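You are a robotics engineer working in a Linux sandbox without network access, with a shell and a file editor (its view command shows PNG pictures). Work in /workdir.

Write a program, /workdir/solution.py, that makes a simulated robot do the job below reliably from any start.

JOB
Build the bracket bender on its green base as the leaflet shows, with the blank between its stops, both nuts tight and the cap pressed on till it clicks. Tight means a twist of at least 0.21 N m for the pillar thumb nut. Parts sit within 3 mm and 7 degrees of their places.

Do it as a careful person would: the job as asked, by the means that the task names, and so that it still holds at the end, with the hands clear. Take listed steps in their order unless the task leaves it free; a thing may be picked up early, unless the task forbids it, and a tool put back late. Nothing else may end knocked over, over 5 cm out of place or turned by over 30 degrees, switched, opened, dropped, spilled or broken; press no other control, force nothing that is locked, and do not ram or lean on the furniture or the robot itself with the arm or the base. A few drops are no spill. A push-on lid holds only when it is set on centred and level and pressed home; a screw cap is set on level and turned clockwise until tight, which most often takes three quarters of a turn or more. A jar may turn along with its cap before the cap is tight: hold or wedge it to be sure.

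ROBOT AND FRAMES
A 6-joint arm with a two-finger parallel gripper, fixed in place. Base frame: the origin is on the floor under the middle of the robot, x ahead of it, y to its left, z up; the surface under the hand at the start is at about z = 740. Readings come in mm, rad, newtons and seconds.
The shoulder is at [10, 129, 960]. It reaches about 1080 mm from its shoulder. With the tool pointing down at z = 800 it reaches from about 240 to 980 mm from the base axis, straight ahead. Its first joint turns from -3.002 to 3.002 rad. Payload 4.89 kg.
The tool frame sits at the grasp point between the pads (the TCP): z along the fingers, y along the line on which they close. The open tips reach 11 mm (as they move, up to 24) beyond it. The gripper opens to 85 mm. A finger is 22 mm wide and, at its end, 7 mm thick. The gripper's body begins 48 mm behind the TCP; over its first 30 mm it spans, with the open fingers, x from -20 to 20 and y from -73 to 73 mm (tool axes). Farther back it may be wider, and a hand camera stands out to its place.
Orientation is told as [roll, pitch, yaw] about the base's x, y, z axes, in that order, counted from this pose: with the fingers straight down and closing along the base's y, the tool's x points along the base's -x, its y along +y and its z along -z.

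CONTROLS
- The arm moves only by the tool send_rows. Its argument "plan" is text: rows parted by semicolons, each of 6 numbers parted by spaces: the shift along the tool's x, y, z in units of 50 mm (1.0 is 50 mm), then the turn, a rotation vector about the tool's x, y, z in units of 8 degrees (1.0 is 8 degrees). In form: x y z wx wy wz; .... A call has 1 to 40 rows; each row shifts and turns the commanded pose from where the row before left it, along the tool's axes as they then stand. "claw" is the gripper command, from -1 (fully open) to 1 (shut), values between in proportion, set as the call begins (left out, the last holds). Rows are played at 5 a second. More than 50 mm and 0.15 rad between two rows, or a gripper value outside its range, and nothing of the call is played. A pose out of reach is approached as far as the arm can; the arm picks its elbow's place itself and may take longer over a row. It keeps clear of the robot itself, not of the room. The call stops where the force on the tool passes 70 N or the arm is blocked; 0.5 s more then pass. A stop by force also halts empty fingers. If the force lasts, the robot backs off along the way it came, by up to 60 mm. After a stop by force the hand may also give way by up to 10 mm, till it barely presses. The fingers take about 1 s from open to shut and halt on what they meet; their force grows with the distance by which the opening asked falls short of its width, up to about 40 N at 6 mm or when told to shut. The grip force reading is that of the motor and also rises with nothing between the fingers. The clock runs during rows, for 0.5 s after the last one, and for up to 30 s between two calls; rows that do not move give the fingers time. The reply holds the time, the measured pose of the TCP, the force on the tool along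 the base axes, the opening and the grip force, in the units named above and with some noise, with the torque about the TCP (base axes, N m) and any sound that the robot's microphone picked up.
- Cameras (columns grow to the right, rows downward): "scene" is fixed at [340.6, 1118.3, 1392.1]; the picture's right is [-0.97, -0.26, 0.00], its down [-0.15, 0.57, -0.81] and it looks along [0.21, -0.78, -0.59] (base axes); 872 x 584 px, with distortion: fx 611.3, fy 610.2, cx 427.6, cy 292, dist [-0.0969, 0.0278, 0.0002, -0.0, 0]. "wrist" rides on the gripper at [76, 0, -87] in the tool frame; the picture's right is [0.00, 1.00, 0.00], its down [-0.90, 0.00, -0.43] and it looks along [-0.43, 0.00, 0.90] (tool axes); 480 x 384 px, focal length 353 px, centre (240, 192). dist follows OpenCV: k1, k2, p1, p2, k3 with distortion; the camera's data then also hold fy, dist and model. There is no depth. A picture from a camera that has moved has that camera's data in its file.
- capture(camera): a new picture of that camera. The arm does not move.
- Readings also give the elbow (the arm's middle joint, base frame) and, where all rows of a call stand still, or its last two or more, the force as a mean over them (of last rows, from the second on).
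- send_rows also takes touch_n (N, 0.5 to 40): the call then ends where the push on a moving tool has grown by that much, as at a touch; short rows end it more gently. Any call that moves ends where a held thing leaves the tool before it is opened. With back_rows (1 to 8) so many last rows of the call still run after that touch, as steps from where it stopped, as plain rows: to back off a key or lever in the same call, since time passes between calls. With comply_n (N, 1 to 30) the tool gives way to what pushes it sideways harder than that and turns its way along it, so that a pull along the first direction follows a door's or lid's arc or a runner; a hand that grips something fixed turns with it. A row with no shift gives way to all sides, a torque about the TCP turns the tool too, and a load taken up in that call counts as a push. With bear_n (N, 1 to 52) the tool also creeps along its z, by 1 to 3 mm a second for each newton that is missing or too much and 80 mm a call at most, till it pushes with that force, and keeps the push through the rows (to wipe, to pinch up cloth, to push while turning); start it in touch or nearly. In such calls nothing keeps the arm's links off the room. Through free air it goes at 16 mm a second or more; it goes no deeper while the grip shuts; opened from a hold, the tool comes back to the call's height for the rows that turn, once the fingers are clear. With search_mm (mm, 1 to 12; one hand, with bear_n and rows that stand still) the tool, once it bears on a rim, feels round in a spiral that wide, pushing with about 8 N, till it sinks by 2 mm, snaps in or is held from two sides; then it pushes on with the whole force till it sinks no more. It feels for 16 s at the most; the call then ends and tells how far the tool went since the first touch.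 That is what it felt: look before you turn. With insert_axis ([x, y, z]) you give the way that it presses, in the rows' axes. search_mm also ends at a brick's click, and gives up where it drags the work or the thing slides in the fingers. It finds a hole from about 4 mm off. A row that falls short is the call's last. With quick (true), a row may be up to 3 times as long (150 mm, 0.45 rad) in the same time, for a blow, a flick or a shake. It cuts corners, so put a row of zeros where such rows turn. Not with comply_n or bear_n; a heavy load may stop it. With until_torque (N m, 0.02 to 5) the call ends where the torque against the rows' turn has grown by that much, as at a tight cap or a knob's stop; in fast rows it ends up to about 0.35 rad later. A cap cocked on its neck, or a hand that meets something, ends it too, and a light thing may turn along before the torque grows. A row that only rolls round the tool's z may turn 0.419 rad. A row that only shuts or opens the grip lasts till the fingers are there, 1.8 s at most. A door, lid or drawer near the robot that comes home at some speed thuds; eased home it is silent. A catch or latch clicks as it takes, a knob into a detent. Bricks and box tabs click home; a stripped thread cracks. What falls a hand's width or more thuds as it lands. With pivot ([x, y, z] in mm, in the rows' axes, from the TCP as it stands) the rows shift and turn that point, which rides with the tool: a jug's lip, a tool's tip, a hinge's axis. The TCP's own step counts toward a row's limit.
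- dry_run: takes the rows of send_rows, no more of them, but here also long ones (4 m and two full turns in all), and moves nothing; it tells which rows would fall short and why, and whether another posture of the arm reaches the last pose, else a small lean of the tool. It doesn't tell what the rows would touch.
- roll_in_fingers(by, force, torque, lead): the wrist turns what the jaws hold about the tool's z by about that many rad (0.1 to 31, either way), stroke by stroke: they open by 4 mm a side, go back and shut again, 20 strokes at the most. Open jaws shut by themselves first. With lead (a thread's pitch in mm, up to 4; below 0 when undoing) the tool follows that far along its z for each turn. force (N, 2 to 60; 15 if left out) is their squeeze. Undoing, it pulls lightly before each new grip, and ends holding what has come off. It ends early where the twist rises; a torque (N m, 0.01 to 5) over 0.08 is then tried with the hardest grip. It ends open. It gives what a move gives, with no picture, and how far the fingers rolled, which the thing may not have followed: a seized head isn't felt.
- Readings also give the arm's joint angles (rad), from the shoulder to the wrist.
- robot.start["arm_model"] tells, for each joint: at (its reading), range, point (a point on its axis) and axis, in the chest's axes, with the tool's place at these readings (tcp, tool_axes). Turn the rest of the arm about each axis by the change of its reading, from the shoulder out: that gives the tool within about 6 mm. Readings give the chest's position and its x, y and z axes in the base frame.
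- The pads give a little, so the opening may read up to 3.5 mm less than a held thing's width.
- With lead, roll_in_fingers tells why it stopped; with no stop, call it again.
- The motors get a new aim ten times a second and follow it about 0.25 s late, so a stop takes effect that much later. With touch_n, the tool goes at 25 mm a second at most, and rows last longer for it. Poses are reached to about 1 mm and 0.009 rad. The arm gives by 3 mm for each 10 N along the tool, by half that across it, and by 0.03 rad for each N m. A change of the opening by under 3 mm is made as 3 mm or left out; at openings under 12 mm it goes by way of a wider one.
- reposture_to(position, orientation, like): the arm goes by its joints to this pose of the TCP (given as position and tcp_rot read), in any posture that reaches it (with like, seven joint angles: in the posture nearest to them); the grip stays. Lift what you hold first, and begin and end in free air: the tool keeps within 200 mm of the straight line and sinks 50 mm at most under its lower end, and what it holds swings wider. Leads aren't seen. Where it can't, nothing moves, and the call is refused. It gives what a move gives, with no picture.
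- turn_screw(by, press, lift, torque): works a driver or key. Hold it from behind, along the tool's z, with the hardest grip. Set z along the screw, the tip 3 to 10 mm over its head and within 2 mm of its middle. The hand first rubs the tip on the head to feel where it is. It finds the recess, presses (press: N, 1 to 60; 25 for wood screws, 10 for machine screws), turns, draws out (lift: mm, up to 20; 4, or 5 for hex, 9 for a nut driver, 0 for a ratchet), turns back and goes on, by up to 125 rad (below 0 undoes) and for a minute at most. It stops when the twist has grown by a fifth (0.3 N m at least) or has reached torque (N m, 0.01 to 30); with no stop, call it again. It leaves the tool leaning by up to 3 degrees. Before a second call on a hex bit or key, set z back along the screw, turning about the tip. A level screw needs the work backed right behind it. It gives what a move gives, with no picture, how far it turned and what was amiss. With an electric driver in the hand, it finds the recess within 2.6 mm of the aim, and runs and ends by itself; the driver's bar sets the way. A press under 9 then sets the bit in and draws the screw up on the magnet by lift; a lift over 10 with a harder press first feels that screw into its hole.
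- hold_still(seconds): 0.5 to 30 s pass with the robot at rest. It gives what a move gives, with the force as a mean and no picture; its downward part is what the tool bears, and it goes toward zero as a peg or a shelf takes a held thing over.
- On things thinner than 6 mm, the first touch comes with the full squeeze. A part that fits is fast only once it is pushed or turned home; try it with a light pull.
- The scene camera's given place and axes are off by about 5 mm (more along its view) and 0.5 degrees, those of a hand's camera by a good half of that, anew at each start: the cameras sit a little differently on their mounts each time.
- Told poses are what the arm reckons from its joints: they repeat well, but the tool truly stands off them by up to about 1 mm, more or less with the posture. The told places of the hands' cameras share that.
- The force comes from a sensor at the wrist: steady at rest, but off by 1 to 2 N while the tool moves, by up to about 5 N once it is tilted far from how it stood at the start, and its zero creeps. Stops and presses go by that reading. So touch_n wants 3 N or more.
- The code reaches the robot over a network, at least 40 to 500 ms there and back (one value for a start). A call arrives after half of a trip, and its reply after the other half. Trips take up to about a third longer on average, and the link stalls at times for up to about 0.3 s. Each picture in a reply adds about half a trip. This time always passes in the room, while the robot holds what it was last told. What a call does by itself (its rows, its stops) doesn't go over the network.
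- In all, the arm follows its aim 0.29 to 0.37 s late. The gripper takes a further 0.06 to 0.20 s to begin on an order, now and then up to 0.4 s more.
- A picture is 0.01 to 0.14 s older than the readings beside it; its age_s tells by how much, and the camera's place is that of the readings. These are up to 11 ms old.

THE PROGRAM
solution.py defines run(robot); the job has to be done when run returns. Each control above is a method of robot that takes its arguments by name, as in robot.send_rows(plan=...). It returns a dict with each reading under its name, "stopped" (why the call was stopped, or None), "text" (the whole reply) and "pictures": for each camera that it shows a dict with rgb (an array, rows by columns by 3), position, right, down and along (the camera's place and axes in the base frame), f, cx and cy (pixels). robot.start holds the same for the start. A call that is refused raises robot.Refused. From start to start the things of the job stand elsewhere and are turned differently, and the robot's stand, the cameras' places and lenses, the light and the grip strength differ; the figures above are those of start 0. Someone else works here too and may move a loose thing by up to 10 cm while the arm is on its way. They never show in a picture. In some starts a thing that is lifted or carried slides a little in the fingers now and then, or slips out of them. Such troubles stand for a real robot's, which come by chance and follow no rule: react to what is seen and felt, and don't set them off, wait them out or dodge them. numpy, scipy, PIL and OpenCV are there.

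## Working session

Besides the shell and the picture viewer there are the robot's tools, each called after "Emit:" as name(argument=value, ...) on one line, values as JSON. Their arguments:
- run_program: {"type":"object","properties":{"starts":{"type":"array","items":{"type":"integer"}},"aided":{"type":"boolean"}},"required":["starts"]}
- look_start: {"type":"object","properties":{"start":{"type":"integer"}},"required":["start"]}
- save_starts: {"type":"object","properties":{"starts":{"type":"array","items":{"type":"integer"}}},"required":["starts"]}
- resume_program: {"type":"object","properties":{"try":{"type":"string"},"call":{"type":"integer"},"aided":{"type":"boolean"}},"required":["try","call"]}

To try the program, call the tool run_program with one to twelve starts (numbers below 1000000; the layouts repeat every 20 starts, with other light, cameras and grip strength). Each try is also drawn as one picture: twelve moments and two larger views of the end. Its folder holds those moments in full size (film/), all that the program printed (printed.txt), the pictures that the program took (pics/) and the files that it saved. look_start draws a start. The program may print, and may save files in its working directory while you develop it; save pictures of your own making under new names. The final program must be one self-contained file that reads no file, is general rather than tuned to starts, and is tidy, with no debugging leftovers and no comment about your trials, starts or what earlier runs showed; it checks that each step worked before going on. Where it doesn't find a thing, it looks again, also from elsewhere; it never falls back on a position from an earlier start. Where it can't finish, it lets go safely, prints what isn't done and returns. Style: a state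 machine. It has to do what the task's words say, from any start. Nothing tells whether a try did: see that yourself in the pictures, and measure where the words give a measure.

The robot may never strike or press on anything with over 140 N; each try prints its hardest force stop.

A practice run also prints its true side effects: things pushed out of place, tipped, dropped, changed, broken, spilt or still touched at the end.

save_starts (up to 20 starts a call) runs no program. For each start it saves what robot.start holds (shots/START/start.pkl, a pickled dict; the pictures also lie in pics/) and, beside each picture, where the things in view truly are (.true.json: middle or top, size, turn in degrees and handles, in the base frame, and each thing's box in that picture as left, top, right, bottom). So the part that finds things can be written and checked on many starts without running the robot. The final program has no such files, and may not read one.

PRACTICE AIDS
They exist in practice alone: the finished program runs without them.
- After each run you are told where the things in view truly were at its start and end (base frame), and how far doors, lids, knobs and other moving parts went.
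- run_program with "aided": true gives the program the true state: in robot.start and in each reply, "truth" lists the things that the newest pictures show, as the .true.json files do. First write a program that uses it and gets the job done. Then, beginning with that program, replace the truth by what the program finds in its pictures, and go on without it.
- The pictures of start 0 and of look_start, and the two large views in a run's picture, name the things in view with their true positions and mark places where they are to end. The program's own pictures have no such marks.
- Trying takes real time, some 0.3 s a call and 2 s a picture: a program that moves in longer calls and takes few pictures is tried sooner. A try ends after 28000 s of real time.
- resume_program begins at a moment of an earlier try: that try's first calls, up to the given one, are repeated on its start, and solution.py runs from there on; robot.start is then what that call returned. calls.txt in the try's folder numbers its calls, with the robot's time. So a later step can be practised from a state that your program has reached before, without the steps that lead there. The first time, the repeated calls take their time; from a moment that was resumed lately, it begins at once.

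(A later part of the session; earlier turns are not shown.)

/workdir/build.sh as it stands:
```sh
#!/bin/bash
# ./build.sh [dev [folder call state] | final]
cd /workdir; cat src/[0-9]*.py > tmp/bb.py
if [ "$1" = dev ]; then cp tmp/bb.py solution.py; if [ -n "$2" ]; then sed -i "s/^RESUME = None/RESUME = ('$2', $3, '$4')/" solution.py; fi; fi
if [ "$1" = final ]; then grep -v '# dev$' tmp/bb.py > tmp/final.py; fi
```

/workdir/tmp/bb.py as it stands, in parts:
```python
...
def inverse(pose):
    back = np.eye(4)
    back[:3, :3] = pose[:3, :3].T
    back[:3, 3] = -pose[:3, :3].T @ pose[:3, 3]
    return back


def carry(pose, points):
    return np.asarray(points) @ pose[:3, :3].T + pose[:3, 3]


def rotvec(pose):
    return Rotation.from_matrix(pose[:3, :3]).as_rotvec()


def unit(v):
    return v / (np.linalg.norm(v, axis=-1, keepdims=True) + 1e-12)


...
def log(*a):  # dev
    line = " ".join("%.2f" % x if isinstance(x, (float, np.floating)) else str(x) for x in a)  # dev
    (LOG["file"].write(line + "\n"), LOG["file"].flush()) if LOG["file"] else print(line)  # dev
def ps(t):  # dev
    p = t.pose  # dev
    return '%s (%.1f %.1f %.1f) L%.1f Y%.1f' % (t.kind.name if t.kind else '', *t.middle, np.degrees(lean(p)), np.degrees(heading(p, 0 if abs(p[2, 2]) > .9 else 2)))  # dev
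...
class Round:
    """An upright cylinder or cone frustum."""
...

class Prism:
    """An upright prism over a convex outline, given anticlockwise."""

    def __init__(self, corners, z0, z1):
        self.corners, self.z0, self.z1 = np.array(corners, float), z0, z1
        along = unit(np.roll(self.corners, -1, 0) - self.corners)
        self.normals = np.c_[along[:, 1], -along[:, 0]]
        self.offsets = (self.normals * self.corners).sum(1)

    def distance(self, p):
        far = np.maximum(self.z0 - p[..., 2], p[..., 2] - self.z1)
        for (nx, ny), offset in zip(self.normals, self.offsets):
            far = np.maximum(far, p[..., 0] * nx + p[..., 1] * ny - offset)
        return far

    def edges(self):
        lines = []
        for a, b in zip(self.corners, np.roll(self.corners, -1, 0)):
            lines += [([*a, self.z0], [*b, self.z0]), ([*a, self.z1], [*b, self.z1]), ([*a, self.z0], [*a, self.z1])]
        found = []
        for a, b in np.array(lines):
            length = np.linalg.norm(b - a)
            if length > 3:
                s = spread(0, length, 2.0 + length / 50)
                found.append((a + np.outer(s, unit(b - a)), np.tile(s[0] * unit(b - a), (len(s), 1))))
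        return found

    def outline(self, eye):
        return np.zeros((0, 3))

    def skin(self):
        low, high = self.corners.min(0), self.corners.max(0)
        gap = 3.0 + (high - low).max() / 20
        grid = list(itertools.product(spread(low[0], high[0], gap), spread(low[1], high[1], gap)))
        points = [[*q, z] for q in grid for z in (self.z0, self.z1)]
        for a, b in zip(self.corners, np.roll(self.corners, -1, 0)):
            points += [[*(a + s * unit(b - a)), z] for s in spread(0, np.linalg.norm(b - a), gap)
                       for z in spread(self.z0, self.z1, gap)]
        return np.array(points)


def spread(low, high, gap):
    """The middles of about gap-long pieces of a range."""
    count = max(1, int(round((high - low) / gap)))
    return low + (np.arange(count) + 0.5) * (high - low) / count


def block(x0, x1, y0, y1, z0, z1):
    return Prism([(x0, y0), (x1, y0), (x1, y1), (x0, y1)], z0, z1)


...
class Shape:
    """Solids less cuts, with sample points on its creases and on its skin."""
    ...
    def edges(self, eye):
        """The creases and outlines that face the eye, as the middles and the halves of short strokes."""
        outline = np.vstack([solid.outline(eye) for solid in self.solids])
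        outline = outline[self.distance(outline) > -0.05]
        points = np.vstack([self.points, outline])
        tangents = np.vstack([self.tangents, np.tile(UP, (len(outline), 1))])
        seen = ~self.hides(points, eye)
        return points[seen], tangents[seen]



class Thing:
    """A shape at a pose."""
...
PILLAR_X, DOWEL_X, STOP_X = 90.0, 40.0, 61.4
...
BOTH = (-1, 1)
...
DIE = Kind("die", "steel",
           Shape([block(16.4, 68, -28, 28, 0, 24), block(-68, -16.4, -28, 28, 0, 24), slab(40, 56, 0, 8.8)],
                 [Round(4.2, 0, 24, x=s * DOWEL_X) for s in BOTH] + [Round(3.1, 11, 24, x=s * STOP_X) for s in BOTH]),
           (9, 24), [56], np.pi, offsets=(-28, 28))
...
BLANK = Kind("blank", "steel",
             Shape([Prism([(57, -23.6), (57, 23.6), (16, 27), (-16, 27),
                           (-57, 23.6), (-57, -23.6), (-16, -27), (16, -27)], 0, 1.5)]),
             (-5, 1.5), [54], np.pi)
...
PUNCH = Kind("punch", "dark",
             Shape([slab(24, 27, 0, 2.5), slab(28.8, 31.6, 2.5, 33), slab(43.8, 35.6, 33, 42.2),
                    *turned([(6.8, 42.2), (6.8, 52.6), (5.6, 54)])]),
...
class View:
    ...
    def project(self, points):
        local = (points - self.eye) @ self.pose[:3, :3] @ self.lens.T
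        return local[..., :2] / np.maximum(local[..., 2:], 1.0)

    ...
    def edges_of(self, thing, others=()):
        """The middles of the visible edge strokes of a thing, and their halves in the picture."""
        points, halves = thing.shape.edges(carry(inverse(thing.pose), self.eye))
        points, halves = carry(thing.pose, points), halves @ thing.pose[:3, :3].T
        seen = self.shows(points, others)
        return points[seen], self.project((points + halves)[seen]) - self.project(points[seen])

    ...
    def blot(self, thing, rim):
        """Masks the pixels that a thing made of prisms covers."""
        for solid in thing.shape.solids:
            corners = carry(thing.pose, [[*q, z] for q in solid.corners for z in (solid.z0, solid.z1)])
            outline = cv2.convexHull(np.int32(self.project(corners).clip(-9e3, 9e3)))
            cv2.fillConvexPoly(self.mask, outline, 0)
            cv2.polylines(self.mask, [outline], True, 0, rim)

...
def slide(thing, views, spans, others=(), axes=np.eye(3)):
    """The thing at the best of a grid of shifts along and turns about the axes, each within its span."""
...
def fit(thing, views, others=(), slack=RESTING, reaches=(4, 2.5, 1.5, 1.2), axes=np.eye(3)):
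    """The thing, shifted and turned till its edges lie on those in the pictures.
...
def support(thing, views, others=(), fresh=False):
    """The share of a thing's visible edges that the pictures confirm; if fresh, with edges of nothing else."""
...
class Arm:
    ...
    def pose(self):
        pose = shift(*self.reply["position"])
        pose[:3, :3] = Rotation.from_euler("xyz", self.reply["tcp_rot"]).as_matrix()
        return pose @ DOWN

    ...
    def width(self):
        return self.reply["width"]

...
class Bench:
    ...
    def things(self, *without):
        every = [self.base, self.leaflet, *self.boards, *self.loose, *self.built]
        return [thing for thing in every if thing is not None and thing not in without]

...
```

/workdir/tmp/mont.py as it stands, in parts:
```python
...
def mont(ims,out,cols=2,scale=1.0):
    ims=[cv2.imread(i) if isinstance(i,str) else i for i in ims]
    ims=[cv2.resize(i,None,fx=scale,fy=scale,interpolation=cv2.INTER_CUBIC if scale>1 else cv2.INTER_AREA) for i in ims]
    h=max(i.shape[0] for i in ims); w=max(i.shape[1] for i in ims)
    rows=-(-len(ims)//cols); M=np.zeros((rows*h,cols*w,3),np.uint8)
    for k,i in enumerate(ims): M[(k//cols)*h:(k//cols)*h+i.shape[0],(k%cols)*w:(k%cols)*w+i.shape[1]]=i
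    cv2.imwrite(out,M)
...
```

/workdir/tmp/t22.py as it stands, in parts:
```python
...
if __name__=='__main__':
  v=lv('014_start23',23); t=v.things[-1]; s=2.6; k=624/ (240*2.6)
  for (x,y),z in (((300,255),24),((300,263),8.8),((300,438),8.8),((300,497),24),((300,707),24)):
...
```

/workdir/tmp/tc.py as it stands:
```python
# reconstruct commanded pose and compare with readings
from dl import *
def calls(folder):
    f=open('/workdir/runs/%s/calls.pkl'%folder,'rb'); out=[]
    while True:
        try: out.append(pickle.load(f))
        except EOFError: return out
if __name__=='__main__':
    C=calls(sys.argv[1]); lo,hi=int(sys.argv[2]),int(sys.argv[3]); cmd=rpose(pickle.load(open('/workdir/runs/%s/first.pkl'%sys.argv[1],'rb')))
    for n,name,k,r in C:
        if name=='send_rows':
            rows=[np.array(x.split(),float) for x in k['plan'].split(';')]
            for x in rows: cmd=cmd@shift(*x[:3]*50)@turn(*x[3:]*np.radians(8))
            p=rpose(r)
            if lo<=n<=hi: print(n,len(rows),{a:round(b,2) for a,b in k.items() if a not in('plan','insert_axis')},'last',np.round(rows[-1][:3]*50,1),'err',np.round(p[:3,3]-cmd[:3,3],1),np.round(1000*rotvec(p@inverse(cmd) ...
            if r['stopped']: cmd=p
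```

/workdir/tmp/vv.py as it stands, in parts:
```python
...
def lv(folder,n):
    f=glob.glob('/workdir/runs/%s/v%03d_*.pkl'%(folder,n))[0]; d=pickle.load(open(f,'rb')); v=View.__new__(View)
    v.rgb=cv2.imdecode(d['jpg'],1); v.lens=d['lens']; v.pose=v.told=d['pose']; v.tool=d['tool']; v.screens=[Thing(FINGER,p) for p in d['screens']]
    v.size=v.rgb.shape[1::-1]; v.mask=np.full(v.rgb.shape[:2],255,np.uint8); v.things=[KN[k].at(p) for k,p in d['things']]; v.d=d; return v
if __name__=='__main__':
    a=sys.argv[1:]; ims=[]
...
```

View /workdir/tmp/a.png

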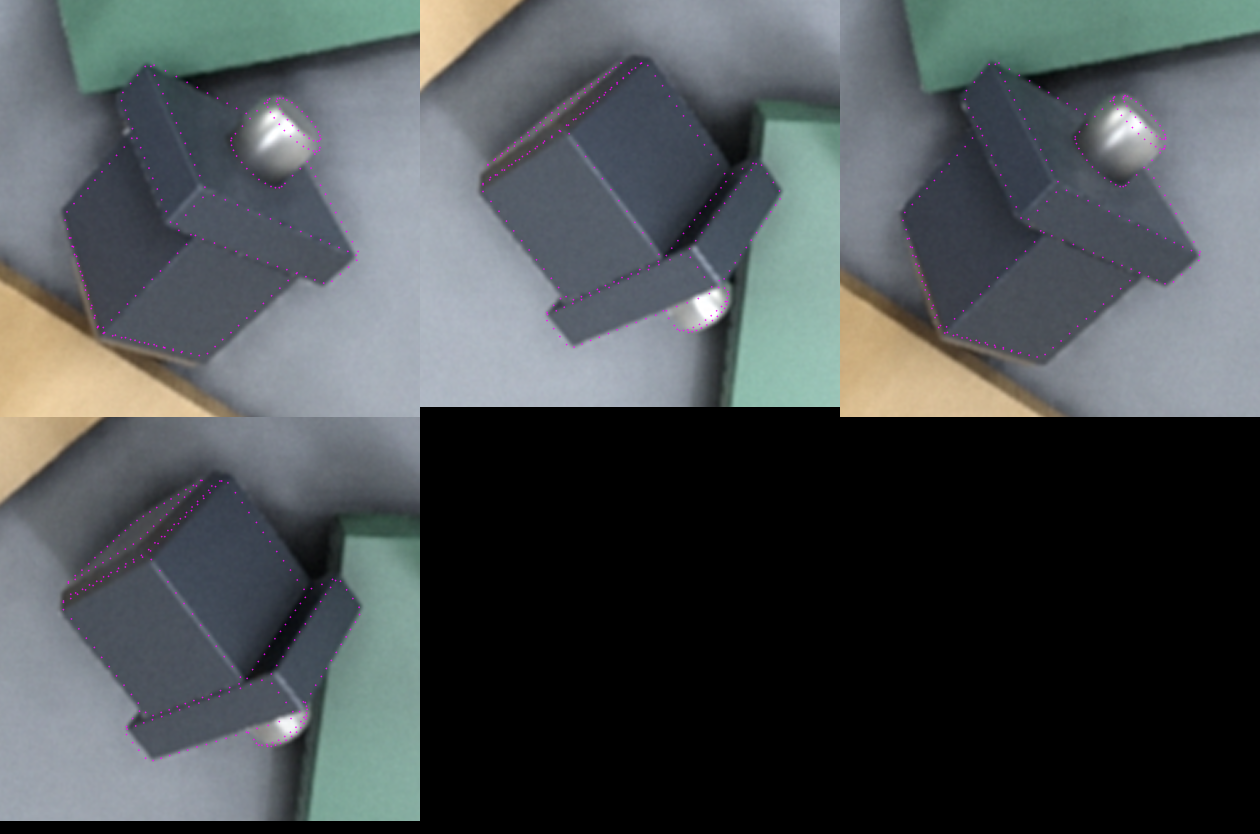

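```bash
cd /workdir/tmp; grep -E -A1 '^  load|SLID' ../runs/013_start25/log.txt | grep -v -E '^--' | cut -c1-120 | tail -32; grep -E -i 'left|slip|slid' ../runs/013_start25/replies.txt | cut -c1-700 | tail -3
```

```text
  load 0.55 [ 0.07 -0.07  0.05] [ 0.02 -0.04  0.  ] 7.90
  load 0.62 [-2.78  0.01  6.24] [ 0.05  3.34 -0.  ] 7.90
  [v016 load]
  load 0.55 [-0.06 -0.1  -0.07] [ 0.05  0.02 -0.  ] 7.90
  load 0.66 [-6.5   0.05  8.79] [ 0.02  7.52 -0.  ] 7.90
  [v019 load]
  load 0.29 [ 0.26  0.14 -0.04] [ 0.02 -0.13 -0.26] 55.90
  load 0.42 [1.31 0.17 1.88] [ 0.09 -3.15 -0.19] 55.90
  [v022 load]
  load 0.69 [-0.01  0.01 -0.04] [0.01 0.05 0.  ] 7.90
  load 0.72 [-4.47 -0.04  6.4 ] [-0.01  7.16  0.  ] 7.90
  [v025 load]
  load 0.66 [-0.07  0.17 -0.04] [-0.06  0.    0.  ] 7.90
  load 0.68 [-6.12  0.    8.18] [-0.06  5.29  0.01] 7.90
  [v028 load]
  load 0.56 [ 0.83  0.24 -0.05] [-0.03  0.05 -0.31] 54.00
  load 0.63 [ 1.4   0.23 -0.11] [-0.03  0.05 -0.32] 54.00
  [v031 load]
  load 0.71 [ 0.06 -0.05  0.18] [ 0.01 -0.03 -0.  ] 31.70
  load 0.77 [-2.04 -0.09  2.77] [-0.   -5.11  0.  ] 31.70
  [v034 load]
  load 0.69 [-0.1   0.03 -0.05] [-0.  -0.1  0. ] 31.70
  load 0.71 [-2.36 -0.01  3.11] [-0.   -4.85  0.  ] 31.70
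  [v037 load]
  load 0.33 [0.19 0.01 0.17] [-0.02 -0.07 -0.  ] 25.90
  load 0.47 [-2.07  0.06  4.96] [0. 1. 0.] 25.90
  [v040 load]
   time_s: 465.3 | position: [780.5, 280.7, 914.3] | tcp_rot: [0.0, -0.007, 0.23] | ft_force: [-0.7, -0.1, -0.3] | ft_torque: [0.0, -0.1, 0.0] | width: 0.0 | grip_force: 17.0 | joint angles: [0.197, 0.74, 0.0, 1.138, 1.885, 1.569, -0.033] | elbow: [338.8, 63.1, 1273.9] | joints allow a turn about the tool's z of: [2.967, -2.967] | chest position: [0.0, -0.0, 960.0] | chest axes: [[1.0, -0.0001, 0.0], [0.0001, 1.0, 0.0001], [0.0, -0.0001, 1.0]] | heard: thud | stopped in row 7: the held thing left the tool; the commanded pose is now the measured one
```

```bash
cd /workdir/tmp; cat > t21.py <<'E'
from vv import *
ims=[]
for f,n in (('013_start25',19),('013_start25',31),('013_start25',37),('013_start25',40)):
    v=lv(f,n); t=v.things[-1]; s=3.0
    im=cv2.resize(v.rgb[:,:,::-1],None,fx=s,fy=s,interpolation=cv2.INTER_CUBIC)
    P=(v.project(v.edges_of(t)[0])+.5)*s-.5
    for q in P: cv2.circle(im,(int(round(q[0])),int(round(q[1]))),1,(255,0,255),-1)
    lo=np.maximum(P.min(0)-60,0).astype(int); hi=(P.max(0)+60).astype(int); im=im[lo[1]:hi[1],lo[0]:hi[0]]
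    k=min(1.5,620/im.shape[0]); ims.append(cv2.resize(im,None,fx=k,fy=k,interpolation=cv2.INTER_AREA))
im=np.hstack([cv2.copyMakeBorder(i,0,625-i.shape[0],0,4,0) for i in ims]); cv2.imwrite('a.png',im); print(im.shape)
E
python t21.py
```

```text
(625, 1779, 3)
```

View /workdir/tmp/a.png

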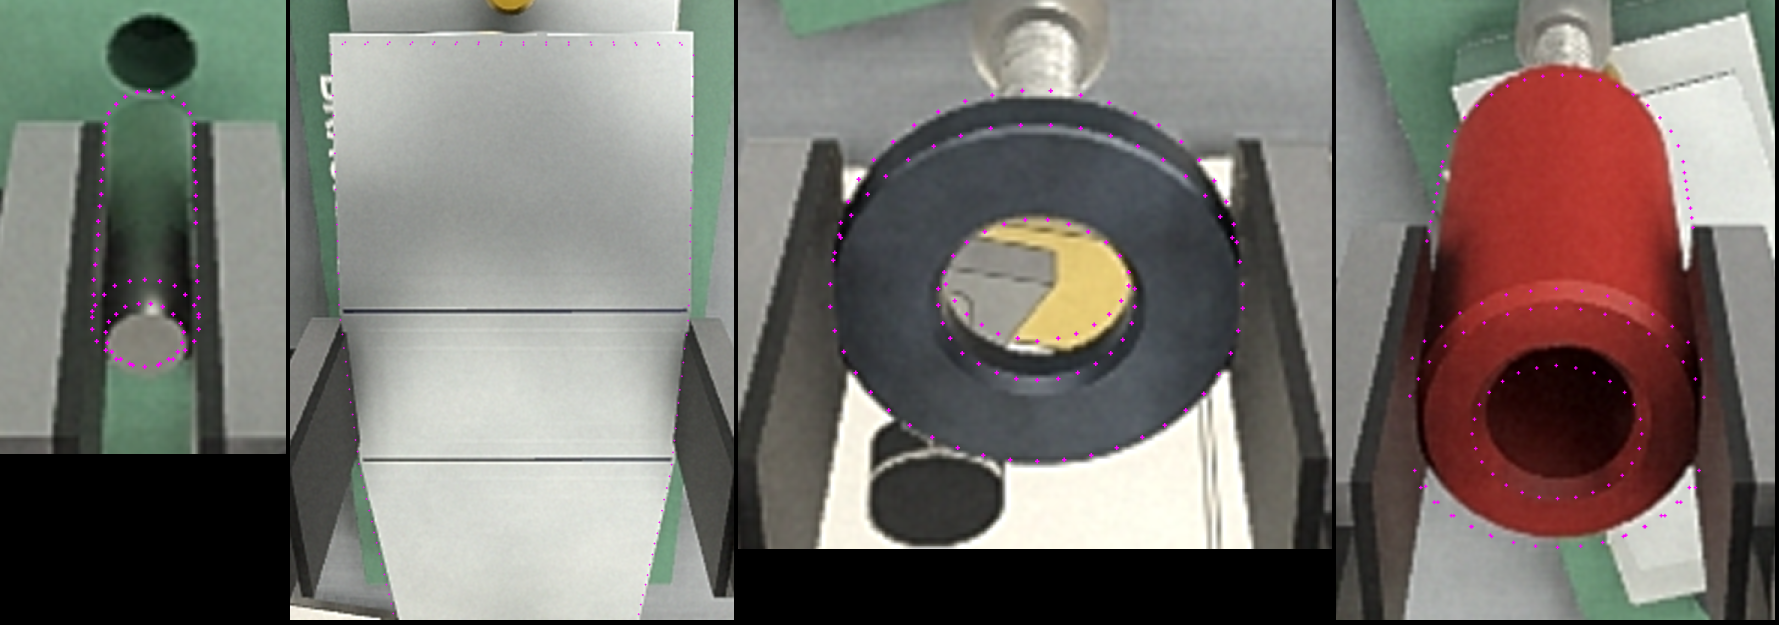

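```bash
cd /workdir/tmp; cat > t23.py <<'E'
from vv import *
def profile(v,t,a,b,n=2400):
    pts=np.linspace(a,b,n); P=v.project(carry(t.pose,pts)); ok=((P>2)&(P<np.array(v.size)-3)).all(1)
    c=np.log(cv2.remap(np.float32(v.rgb),np.float32(P)[None],None,cv2.INTER_CUBIC)[0].clip(0)+30)
    from scipy.ndimage import gaussian_filter1d as g
    from scipy.signal import find_peaks
    d=np.linalg.norm(g(c,3,axis=0,order=1),axis=1)*ok*n/np.linalg.norm(np.subtract(b,a)); k=find_peaks(d,height=.12,distance=6)[0]
    ax=np.argmax(abs(np.subtract(b,a)))
    return ' '.join('%.2f(%.1f)'%(pts[i,ax],d[i]) for i in k)
if __name__=='__main__':
  for n in (30,31,32):
    v=lv('013_start25',n); t=v.things[-1]; print(n,ps(t))
    for y in (-10,10): print('  ',profile(v,t,[-62,y,1.5],[62,y,1.5]))
  for f,n in (('014_start23',23),):
    v=lv(f,n); t=[t for t in v.things if t.kind is BLANK][0]
    for y in (-10,10): print('  ',profile(v,t,[-62,y,1.5],[62,y,1.5]))
E
python t23.py
```

```text
30 blank (696.4 302.1 761.1) lean 0.0 yaw -89.9
   -57.97(0.1) -57.14(0.6) -16.10(0.2) -15.38(1.9) -14.71(1.9) -14.03(0.2) 14.45(0.7) 15.07(0.7) 57.14(1.3) 57.66(0.3) 58.74(0.2) 60.35(0.1)
   -57.76(0.2) -56.99(1.0) -15.95(0.1) -15.22(1.6) -14.60(1.6) 13.98(0.4) 14.60(2.5) 15.17(2.4) 15.84(0.2) 56.31(0.1) 56.99(1.7) 57.76(0.3) 58.74(0.2) 59.52(0.2) 60.55(0.1)
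31 blank (706.3 99.5 811.1) lean 0.2 yaw -167.3
   -17.39(0.1) -14.65(0.5) -13.98(3.4) -13.31(2.7) -12.53(0.4) 12.48(0.2) 13.21(0.2) 15.38(0.2) 16.15(2.6) 16.67(3.1) 17.24(0.2) 58.07(0.5) 58.49(0.8)
   -14.71(0.5) -14.09(3.2) -13.52(2.4) -12.59(0.2) 13.21(0.2) 15.33(0.3) 15.95(3.0) 16.57(3.6) 17.08(0.5) 43.91(0.1) 58.07(1.1) 58.54(1.9) 59.05(0.1)
32 blank (705.1 99.6 781.9) lean 0.1 yaw -167.0
   -56.93(0.2) -16.20(0.2) -15.12(1.3) -14.34(1.9) -13.57(0.3) 14.09(0.3) 14.76(2.0) 15.48(1.5) 16.36(0.2) 56.83(1.0) 57.35(0.9) 57.86(0.1)
   -57.04(0.4) -16.05(0.3) -15.33(1.9) -14.65(1.6) 14.24(0.2) 14.86(2.4) 15.43(2.4) 16.05(0.2) 57.04(1.0) 57.55(0.8)
   -57.35(0.6) -15.53(1.2) -14.55(1.2) 14.55(1.4) 15.38(1.4) 57.24(2.5)
   -57.50(0.6) -15.43(0.6) -14.60(0.8) 14.71(1.1) 15.38(1.4) 16.31(0.1) 56.31(0.1) 57.19(3.0)
```

```bash
cd /workdir/tmp; grep -A26 'CHOOSE.*blank' ../runs/013_start25/log.txt | cut -c1-150
```

```text
CHOOSE t=301 cpu=15 call=138 blank 0
  plan blank (696.2 302.6 761.1) L0.0 Y-90.0 tilt 0.00 slant None open 68 room 12.00 lean 0.00 short 0.00 load [ 0.    0.   15.49]
AIM t=301 cpu=15 call=138 blank 0
  aim blank (696.4 302.1 761.1) L0.0 Y-89.9 0.90 (0.48 0.19 0.00 | -0.0 0.0 0.1)
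  [v030 aim]
TAKE t=309 cpu=15 call=141 blank 0
  at (-0.07 -0.08 0.91 | 0.1 -0.1 -0.1) 68.40
  shut 54.00 21.90 [-0.3, -0.9, -0.5]
  lifted 54.00 [-0.4, -0.2, -0.6] [0.03, -0.04, -0.02]
BRING t=319 cpu=15 call=145 blank 0
  load 0.56 [ 0.83  0.24 -0.05] [-0.03  0.05 -0.31] 54.00
  load 0.63 [ 1.4   0.23 -0.11] [-0.03  0.05 -0.32] 54.00
  [v031 load]
  base 0.10 (0.03 -0.23 -0.01 | -0.0 0.0 -0.0)
INSERT t=325 cpu=16 call=147 blank 0
  start (-0.10 0.08 0.55 | -0.1 -0.1 -0.2)
  entry False [-0.02  0.    9.35] [-0.1, -0.5, 0.4]
  bottom False [ 0.18  0.2  -0.05] 0.00 [-0.6, 0.2, 3.7]
RELEASE t=332 cpu=16 call=150 blank 0
CHECK t=334 cpu=16 call=152 blank 0
  base 0.26 (-0.29 0.18 -0.02 | -0.0 0.0 0.0)
  check 0.70 (0.91 -0.30 0.10 | 0.0 -0.1 0.4) [-0.95  0.1   0.1 ]
  [v032 check]
CHOOSE t=336 cpu=16 call=154 spring seat -90.00
  plan spring seat (636.2 396.6 758.0) L0.0 Y-93.9 tilt 0.00 slant None open 46 room 9.47 lean 0.00 short 23.77 load [ 0.    0.   22.14]
AIM t=336 cpu=16 call=154 spring seat -90.00
  aim spring seat (636.1 396.2 758.0) L0.0 Y-93.9 0.77 (0.37 -0.04 0.00 | 0.0 0.0 -0.0)
```

```bash
cd /workdir/tmp; grep -n -E 'v0|close look|board' ../runs/014_start28/log.txt | head -44 | tr '\n' ' ' | cut -c1-1500; cat > t24.py <<'E'
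# t24.py folder kind x y z n... : crops round a true place
from vv import *
f=sys.argv[1]; p=np.array(sys.argv[2:5],float); ims=[]
for n in sys.argv[5:]:
    v=lv(f,int(n)); q=v.project(p); 
    if (q>0).all() and (q<v.size).all():
        im=cv2.warpAffine(v.rgb[:,:,::-1],np.array([[4,0,160-4*q[0]],[0,4,160-4*q[1]]]),(320,320),flags=cv2.INTER_CUBIC); cv2.putText(im,n,(3,14),0,.5,(0,0,255),1); ims.append(im)
mont(ims,'a.png',4)
E
```

```text
3:  board punch board (603.8 63.9 751.9) L0.3 Y-90.6 0.86 4:  board die board (596.8 602.0 751.7) L0.4 Y-89.7 0.86 11:  board punch board (606.0 60.3 751.7) L0.4 Y-90.9 0.37 12:  [v001 scan] 13:  [v002 scan] 14:  [v003 scan] 15:  [v004 scan] 16:  [v005 scan] 17:  [v006 scan] 27: close look at punch (592.2 169.0 775.3) L0.0 Y175.6 28:  [v007 close] 29:  [v008 close] 31:  board die board (600.1 601.7 751.8) L0.3 Y-90.0 0.40 32:  [v009 scan] 33:  [v010 scan] 34:  [v011 scan] 35:  [v012 scan] 36:  [v013 scan] 37:  [v014 scan] 45: close look at stop (523.2 525.5 763.3) L0.0 Y-97.1 46:  [v015 close] 47:  [v016 close] 50: close look at die (665.8 553.1 760.8) L0.0 Y89.9 51:  [v017 close] 52:  [v018 close] 56: close look at stop (523.0 495.7 762.6) L0.0 Y7.5 57:  [v019 close] 58:  [v020 close] 64:  [v021 aim] 72:  [v022 load] 82:  [v023 check] 87:  board die board (600.5 601.6 751.7) L0.2 Y-90.1 0.58 88:  [v024 scan] 89:  [v025 scan] 90:  [v026 scan] 91:  [v027 scan] 92:  [v028 scan] 93:  [v029 scan] 98:  board die board (600.5 601.5 751.8) L0.2 Y-90.1 0.58 99:  [v030 scan] 100:  [v031 scan] 101:  [v032 scan] 102:  [v033 scan] 103:  [v034 scan] 
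```

```bash
cd /workdir/tmp; python t24.py 014_start28 576 731 755 9 10 11 12 13 14; cp a.png b.png; python t24.py 014_start28 609 511 753 9 10 11 12 13 14 19 20; python -c "
import cv2,numpy as np
a,b=cv2.imread('b.png'),cv2.imread('a.png'); w=max(a.shape[1],b.shape[1]); cv2.imwrite('a.png',np.vstack([cv2.copyMakeBorder(i,0,0,0,w-i.shape[1],0) for i in (a,b)]))"
```

```text
(no output)
```

View /workdir/tmp/a.png

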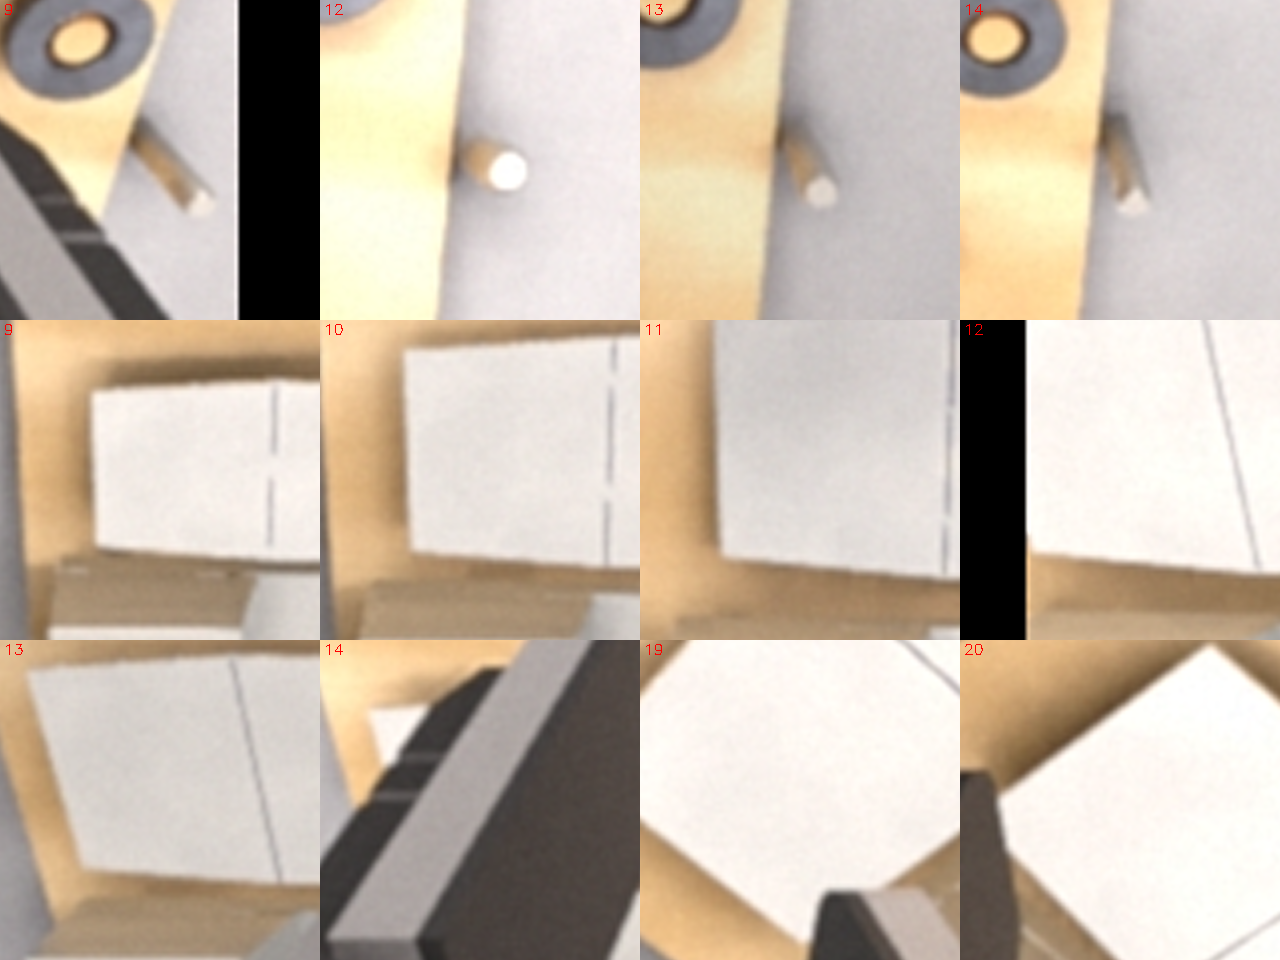

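```bash
cd /workdir; sed -n 38,62p runs/014_start28/log.txt | cut -c1-230; grep -A12 -E '^(layout|start)? ?0?8\b' tmp/survey.txt | head -30; head -c 600 tmp/survey.txt
```

```text
  found blank (597.4 553.7 762.1) L0.0 Y-90.3 0.74
  found spring seat (538.0 699.6 759.0) L0.0 Y-93.8 0.66
  found spring seat (537.7 647.8 759.2) L0.0 Y-91.2 0.66
  found spring (586.9 659.6 771.5) L0.0 Y2.6 0.66
  found dowel (645.2 718.2 764.7) L0.0 Y0.3 0.60
  found spring (681.5 713.3 771.2) L2.1 Y-8.5 0.57
  doubtful [(0.6, 'dowel (645.2 718.2 764.7) L0.0 Y0.3'), (0.55, 'stop (523.2 525.5 763.3) L0.0 Y-97.1'), (0.54, 'stop (523.1 525.6 762.9) L0.0 Y-0.0'), (0.49, 'die (665.8 553.1 760.8) L0.0 Y89.9')]
 close look at stop (523.2 525.5 763.3) L0.0 Y-97.1
  [v015 close]
  [v016 close]
  found stop (523.5 525.4 763.0) L0.0 Y-97.2 0.57
  doubtful [(0.57, 'stop (523.5 525.4 763.0) L0.0 Y-97.2'), (0.48, 'stop (523.4 495.8 762.7) L0.0 Y0.1'), (0.35, 'stop (524.5 495.5 762.7) L180.0 Y-180.0'), (0.24, 'dowel (555.0 555.5 753.0) L90.0 Y173.7')]
 close look at die (665.8 553.1 760.8) L0.0 Y89.9
  [v017 close]
  [v018 close]
  found die (665.8 553.5 761.0) L0.0 Y89.8 0.62
  found dowel (609.4 510.9 753.0) L90.0 Y172.9 0.55
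  doubtful []
 close look at stop (523.0 495.7 762.6) L0.0 Y7.5
  [v019 close]
  [v020 close]
  found stop (523.6 495.7 762.5) L0.0 Y7.5 0.54
CHOOSE t=163 cpu=32 call=73 dowel -40.00
  plan dowel (645.2 718.2 764.7) L0.0 Y0.3 tilt 15.00 slant None open 22 room 4.31 lean 15.00 short 0.00 load [ 5.44  0.   40.95]
AIM t=163 cpu=32 call=74 dowel -40.00
== 0 [497.6, 312.1, 1054.3] [0.0, 0.0, 0.0] chest [0.1, -0.1, 960.1] scene [ 340.6 1118.3 1392.1] (584, 872, 3) 611.3 wrist (384, 480, 3) 352.6 None [-75.8   0.4  86.8] [ 4.319e-01 -3.000e-04 -9.020e-01]
    bender base [600.0, 325.0, 794.0] [230.0, 92.0, 108.0] -90.0 0 [740.0, 848.0]
    channel die [677.0, 559.0, 761.0] [136.0, 56.0, 24.0] -85.0 0 [749.0, 773.0]
    scribed bracket blank [609.0, 554.0, 762.0] [114.0, 54.0, 2.0] -85.0 0 [761.0, 762.0]
    punch plate [672.0, 50.0, 763.0] [220.0, 54.0, 12.0] -90.0 0 [757.0, 769.0]
    forming punch [586.0, 173.0, 776.0] [44.0, 36.0, 54.0] 83.0
```

```bash
cd /workdir; cat > tmp/ed.py <<'E'
def sub(f,a,b):
    f='/workdir/src/'+f+'.py'; s=open(f).read(); assert s.count(a)==1,(f,a,s.count(a)); open(f,'w').write(s.replace(a,b))
def func(f,name,new):
    """replace a def/class (any indent) by name"""
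    import re
    f='/workdir/src/'+f+'.py'; L=open(f).read().split('\n')
    idx=[i for i,l in enumerate(L) if re.match(r'\s*(def|class) %s\b'%name,l)]; assert len(idx)==1,(f,name,idx)
    i=idx[0]; ind=len(L[i])-len(L[i].lstrip()); j=i+1
    while j<len(L) and (not L[j].strip() or len(L[j])-len(L[j].lstrip())>ind): j+=1
    while not L[j-1].strip(): j-=1
    open(f,'w').write('\n'.join(L[:i]+(new.strip('\n').split('\n') if new.strip() else [])+L[j:]))
E
cd tmp; python - <<'E'
from ed import *
func('10_shapes','Prism','''
class Prism:
    """An upright prism over a convex outline, given anticlockwise; it tapers if its top has another outline."""

    def __init__(self, corners, z0, z1, top=None):
        self.z0, self.z1 = z0, z1
        self.foot, self.top = (np.array([[*q, z] for q in ring], float)
                               for ring, z in ((corners, z0), (top or corners, z1)))
        self.normals = unit(np.cross(np.roll(self.foot, -1, 0) - self.foot, self.top - self.foot))
        self.offsets = (self.normals * self.foot).sum(1)

    def distance(self, p):
        far = np.maximum(self.z0 - p[..., 2], p[..., 2] - self.z1)
        for normal, offset in zip(self.normals, self.offsets):
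            far = np.maximum(far, p @ normal - offset)
        return far

    def edges(self):
        found = []
        for starts, ends in ((self.foot, np.roll(self.foot, -1, 0)), (self.top, np.roll(self.top, -1, 0)),
                             (self.foot, self.top)):
            for a, b in zip(starts, ends):
                length = np.linalg.norm(b - a)
                if length > 3:
                    s = spread(0, length, 2.0 + length / 50)
                    found.append((a + np.outer(s, unit(b - a)), np.tile(s[0] * unit(b - a), (len(s), 1))))
        return found

    def outline(self, eye):
        return np.zeros((0, 3))

    def skin(self):
        low, high = self.foot.min(0), self.foot.max(0)
        gap = 3.0 + (high - low).max() / 20
        points = list(itertools.product(spread(low[0], high[0], gap), spread(low[1], high[1], gap), (self.z0, self.z1)))
        for share in spread(0, 1, gap / (self.z1 - self.z0)):
            ring = self.foot + share * (self.top - self.foot)
            for a, b in zip(ring, np.roll(ring, -1, 0)):
                points += [a + s * unit(b - a) for s in spread(0, np.linalg.norm(b - a), gap)]
        return np.array(points)
''')
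func('10_shapes','slab','''
def slab(length, width, z0, z1, top=None):
    """A block round the z axis; it tapers if its top has another length and width."""
    foot, top = ([(-x / 2, -y / 2), (x / 2, -y / 2), (x / 2, y / 2), (-x / 2, y / 2)]
                 for x, y in ((length, width), top or (length, width)))
    return Prism(foot, z0, z1, top)
''')
sub('10_shapes','tangents[seen]\n\n\n\nclass','tangents[seen]\n\n\nclass')
sub('30_view','carry(thing.pose, [[*q, z] for q in solid.corners for z in (solid.z0, solid.z1)])','carry(thing.pose, np.vstack([solid.foot, solid.top]))')
sub('20_kit','''           Shape([block(16.4, 68, -28, 28, 0, 24), block(-68, -16.4, -28, 28, 0, 24), slab(40, 56, 0, 8.8)],
                 [Round(4.2, 0, 24, x=s * DOWEL_X) for s in BOTH] + [Round(3.1, 11, 24, x=s * STOP_X) for s in BOTH]),''','''           Shape([slab(136, 56, 0, 24)],
                 [slab(32.4, 56, 8.8, 24, (42.8, 56))] + [Round(4.2, 0, 24, x=s * DOWEL_X) for s in BOTH]
                 + [Round(3.1, 11, 24, x=s * STOP_X) for s in BOTH]),''')
sub('20_kit','''(16, -27)], 0, 1.5)]),''','''(16, -27)], 0, 1.5)],
                   [block(s * 15 - 0.3, s * 15 + 0.3, -27, 27, 1.2, 1.5) for s in BOTH]),''')
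sub('20_kit','slab(24, 27, 0, 2.5),','slab(24, 27, 0, 2.5, (28.8, 31.6)),')
E
cd ..; ./build.sh; cd tmp; cat > t25.py <<'E'
from vv import *
for f in ('014_start23','014_start22','013_start25'):
  for g in sorted(glob.glob('../runs/%s/v*.pkl'%f)):
    if 'scan' in g or 'close' in g: continue
    v=lv(f,int(g.split('/v')[1][:3])); t=v.things[-1]
    if t.kind in (DIE,BLANK):
        ax=v.tool[:3,:3]
        s=fit(slide(t,[v],(5,0,8,0,.15,0),axes=ax),[v],slack=(2,.3,2,.004,.1,.004),axes=ax) if 'load' in g else fit(t,[v],v.things[:-1])
        print(g[-22:],t.kind.name,round(support(t,[v]),2),round(support(s,[v]),2),(s.middle-t.middle)@ax,np.degrees(rotvec(inverse(v.tool)@s.pose@inverse(t.pose)@v.tool)))
E
python t25.py
```

```text
4_start23/v023_aim.pkl die 0.61 0.62 [ 0.113 -0.018 -0.14 ] [-0.04   0.091  0.038]
_start23/v024_load.pkl die 0.4 0.5 [-0.494 -0.149  0.337] [ 0.113 -0.466  0.082]
4_start23/v031_aim.pkl die 0.65 0.65 [-0.02  -0.006  0.217] [ 0.034 -0.016 -0.004]
_start23/v032_load.pkl die 0.37 0.46 [-0.68   0.493  1.11 ] [-0.051 -0.602 -0.113]
4_start23/v033_aim.pkl die 0.59 0.62 [ 0.282 -0.011 -0.324] [ 0.021 -0.01   0.017]
_start23/v034_load.pkl die 0.3 0.43 [ 0.422 -0.046  0.753] [-0.027 -2.59  -0.072]
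start23/v035_check.pkl die 0.62 0.64 [ 0.087 -0.018  0.097] [ 0.    -0.107  0.007]
4_start22/v021_aim.pkl die 0.6 0.6 [-0.005 -0.023  0.068] [-0.037  0.009 -0.002]
_start22/v022_load.pkl die 0.24 0.48 [ 2.062  0.27  -2.232] [ 0.05   1.366 -0.315]
start22/v023_check.pkl die 0.64 0.65 [ 0.191  0.081 -0.089] [ 0.    -0.113  0.053]
3_start25/v021_aim.pkl die 0.64 0.63 [ 0.008 -0.008  0.073] [-0.026  0.019 -0.023]
_start25/v022_load.pkl die 0.29 0.46 [1.734 0.133 1.734] [ 0.207 -3.189 -0.208]
start25/v023_check.pkl die 0.61 0.63 [ 0.225  0.002 -0.127] [ 0.085 -0.121  0.015]
3_start25/v030_aim.pkl blank 0.91 0.92 [-0.045 -0.002 -0.122] [-0.093  0.068  0.03 ]
_start25/v031_load.pkl blank 0.34 0.87 [ 1.409  0.225 -0.264] [-0.031 -0.024 -0.318]
start25/v032_check.pkl blank 0.83 0.84 [ 0.145  0.001 -0.13 ] [ 0.061 -0.    -0.047]
```

```bash
cd /workdir/tmp; cat > t26.py <<'E'
from vv import *
from t23 import profile
for f,n in (('014_start22',21),('014_start22',22),('014_start23',24),('014_start23',34),('013_start25',21),('013_start25',22)):
    v=lv(f,n); t=v.things[-1]; print(f,n,carry(inverse(t.pose),v.eye))
    print('  x',profile(v,t,[-72,0,24],[72,0,24]))
    for x in (-40,40): print('  y',x,profile(v,t,[x,-31,24],[x,31,24]))
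E
python t26.py | sed -E 's/ -?[0-9.]+\(0\.[0-3]\)//g'
```

```text
014_start22 21 [ 46.742   0.009 174.687]
  x -67.98(1.0) -64.62(3.4) -63.96(0.7) -59.21(0.5) -58.25(2.0) -44.45(1.9) -36.35(0.7) -35.74(3.6) -21.70(1.9) -10.89(0.8) -10.29(2.8) 20.02(0.6) 22.18(0.5) 35.56(3.1) 36.11(0.8) 37.31(3.2) 43.61(0.4) 44.39(5.9) 45.05(1.2)
  y -40 -28.52(0.6) -28.00(1.6) -4.20(4.0) -3.76(1.5) 3.97(1.6) 4.35(5.0) 5.10(0.4) 27.85(1.6) 28.67(0.4)
  y 40 -28.52(0.7) -28.13(2.6) -27.20(0.6) -4.43(3.1) -4.07(2.0) -3.55(6.0) -2.80(0.9) 2.91(0.7) 3.61(4.4) 4.51(2.6) 5.03(1.1) 27.25(0.5) 28.18(3.9) 28.57(1.5)
014_start22 22 [ 47.115  -1.303 114.559]
  x -67.98(0.7) -67.38(4.0) -66.54(0.4) -64.74(0.4) -64.14(1.2) -63.36(3.1) -62.40(0.7) -58.55(1.0) -57.95(3.8) -43.13(2.5) -42.41(0.5) -36.11(0.9) -35.50(4.3) -20.80(1.4) -6.15(0.6) 21.82(0.5) 35.32(1.1) 35.80(3.8) 37.67(0.5) 38.15(1.8) 39.59(0.4) 40.07(1.7) 43.55(0.4) 44.03(3.3)
  y -40 -30.51(0.9) -29.94(3.1) -29.09(0.5) -6.81(0.4) -5.96(7.1) -5.65(1.9) 2.03(0.7) 2.31(1.9) 2.62(8.2) 3.14(1.4) 25.88(1.0) 26.37(2.4) 26.81(0.9)
  y 40 -29.50(0.7) -29.11(1.5) -28.91(1.3) -6.34(1.1) -5.85(6.5) -5.60(2.0) -5.26(0.4) -4.66(1.2) -4.15(0.5) -3.17(0.8) -2.83(1.2) -1.98(0.6) -1.67(0.4) -1.41(0.6) -0.06(1.6) 0.84(0.5) 1.25(1.2) 1.69(4.6) 2.08(0.7) 2.44(1.2) 2.78(4.5) 3.27(2.1) 3.55(0.4) 26.12(3.4) 26.61(1.0)
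014_start23 24 [-47.451  -1.528 113.826]
  x -43.73(2.5) -39.71(0.4) -34.96(3.1) -34.36(0.4) -21.82(0.4) -21.22(1.0) 6.63(0.7) 21.82(1.2) 36.47(3.1) 37.25(0.6) 44.33(2.6) 59.21(3.3) 59.93(0.5) 64.68(2.5) 66.12(0.4) 68.88(1.8) 69.84(0.4)
  y -40 -28.93(0.5) -28.39(0.4) -27.92(2.7) -4.92(1.0) -4.35(2.8) -3.58(3.7) -3.14(0.7) -2.11(0.9) -1.93(0.9) 0.89(0.6) 1.36(0.6) 3.09(0.4) 4.33(3.2) 27.69(1.1)
  y 40 -28.42(1.7) -27.90(0.7) -4.30(3.8) -3.71(0.8) 3.22(0.8) 3.81(4.2) 27.92(2.3) 28.57(0.4)
014_start23 34 [-47.31   -1.354 113.527]
  x -44.75(1.7) -44.15(1.9) -40.55(0.4) -39.83(0.7) -37.61(0.7) -36.05(3.1) -35.38(0.4) -22.96(0.6) -22.36(1.8) -21.76(0.9) 6.45(0.6) 21.46(0.8) 36.11(3.0) 36.95(0.5) 44.45(2.4) 59.81(3.5) 60.48(0.4) 65.82(2.2) 70.08(2.0) 70.98(0.4)
  y -40 -27.38(2.6) -4.90(0.7) -4.46(2.7) -3.66(3.5) -3.11(0.4) -2.08(0.8) -1.87(0.7) 0.43(0.5) 1.38(0.4) 2.78(0.5) 4.12(2.7) 26.81(1.7) 27.15(0.5)
  y 40 -28.08(2.0) -4.17(3.7) -3.63(1.0) 3.63(1.1) 4.17(4.1) 28.03(2.7) 28.60(0.5)
013_start25 21 [ 46.253  -2.598 170.283]
  x -67.86(1.1) -64.62(3.4) -63.66(1.2) -59.63(0.8) -58.55(3.3) -44.09(2.9) -42.95(0.4) -36.59(1.0) -35.62(3.6) -21.58(1.8) -10.11(2.2) 35.62(2.6) 37.31(2.7) 42.71(0.4) 44.27(4.7) 45.11(0.5)
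  y -40 -27.95(1.7) -4.46(3.7) -4.07(3.7) -3.68(1.1) -3.30(0.6) 3.35(1.2) 3.68(0.9) 4.15(4.6) 5.39(0.4) 28.03(1.8)
  y 40 -28.47(0.4) -28.11(3.3) -27.54(0.9) -4.51(2.5) -3.81(3.3) -3.09(0.7) -2.00(0.6) -0.53(0.6) 1.46(0.5) 2.21(0.4) 2.93(3.0) 3.09(2.9) 3.79(0.4) 4.43(3.5) 4.97(1.5) 27.41(0.6) 28.05(3.9) 28.70(0.9)
013_start25 22 [ 48.137  -2.062 111.035]
  x -69.30(0.5) -68.28(3.2) -67.44(0.5) -64.26(3.3) -63.30(0.6) -58.85(0.6) -57.89(3.3) -43.61(0.5) -42.83(3.0) -41.99(0.4) -37.55(0.4) -34.78(0.9) -34.00(4.0) -19.12(1.1) 23.38(0.7) 23.92(2.0) 24.52(0.4) 36.89(0.6) 37.43(3.1) 38.99(2.1) 39.41(0.8) 40.07(0.9) 42.83(0.5) 43.91(0.7) 44.87(0.8) 45.23(0.5) 46.07(3.0)
  y -40 -29.76(0.5) -29.14(4.7) -28.67(1.1) -28.36(0.9) -4.51(4.7) -3.92(1.0) 2.93(0.9) 3.19(0.7) 3.53(5.4) 27.05(0.4) 27.72(0.8) 28.03(0.8) 28.49(3.5) 29.11(0.6)
  y 40 -28.57(0.5) -26.94(1.6) -4.04(2.6) -3.73(0.4) -2.80(4.3) -2.39(3.0) -1.90(0.6) -1.38(0.6) -0.61(0.5) -0.09(1.5) 0.63(0.4) 1.02(0.5) 1.49(3.3) 1.95(4.3) 2.93(0.4) 3.35(0.6) 3.73(3.5) 4.17(1.4) 26.71(3.1) 26.99(1.1)
```

```bash
cd /workdir/tmp; grep -A20 'CHOOSE.*die' ../runs/014_start22/log.txt | head -22 | cut -c1-130; cat > t21.py <<'E'
from vv import *
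ims=[]
for f,n in (('014_start22',22),('013_start25',22)):
    v=lv(f,n); t=v.things[-1]; s=2.2
    im=cv2.resize(v.rgb[:,:,::-1],None,fx=s,fy=s,interpolation=cv2.INTER_CUBIC)
    for q in (v.project(v.edges_of(t)[0])+.5)*s-.5: cv2.circle(im,(int(round(q[0])),int(round(q[1]))),2,(255,0,255),-1)
    F=v.screens; v.screens=[]
    for g in F:
      for q in (v.project(v.edges_of(g)[0])+.5)*s-.5: cv2.circle(im,(int(round(q[0])),int(round(q[1]))),1,(0,255,255),-1)
    ims.append(im[:, int(100*s):int(400*s)])
mont(ims,'a.png',2)
E
python t21.py
```

```text
CHOOSE t=185 cpu=17 call=87 die 0
  plan die (663.3 558.3 761.4) L0.0 Y-83.9 tilt 0.00 slant None open 65 room 8.59 lean 0.00 short 0.00 load [28.    0.   29.22]
AIM t=185 cpu=17 call=87 die 0
  aim die (663.1 558.1 761.4) L0.0 Y-83.8 0.47 (0.13 -0.28 -0.01 | -0.0 -0.0 0.1)
  [v021 aim]
TAKE t=192 cpu=17 call=90 die 0
  at (0.59 0.51 -0.39 | 0.0 0.2 -0.1) 65.20
  shut 56.00 28.60 [-0.8, -0.7, 3.7]
  lifted 56.00 [0.1, 0.2, -3.0] [0.08, 0.03, -0.03]
BRING t=202 cpu=17 call=94 die 0
  load 0.26 [0.12 0.46 0.24] [ 0.04  0.26 -0.22] 56.00
  load 0.20 [-1.65  0.07 -2.36] [ 0.06  4.64 -0.31] 56.00
  [v022 load]
  base 0.06 (0.07 -0.10 -0.00 | -0.0 -0.0 0.2)
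INSERT t=208 cpu=17 call=96 die 0
  start (0.13 0.11 -0.59 | -0.2 -0.2 -0.1)
  entry False [-0.24  0.1  13.09] [0.3, -0.4, -3.2]
  bottom False [-0.24 -0.2   0.79] 0.00 [-0.4, -1.2, 3.8]
RELEASE t=214 cpu=17 call=99 die 0
CHECK t=217 cpu=17 call=101 die 0
  base 0.37 (-0.13 0.03 -0.00 | 0.0 0.0 -0.2)
```

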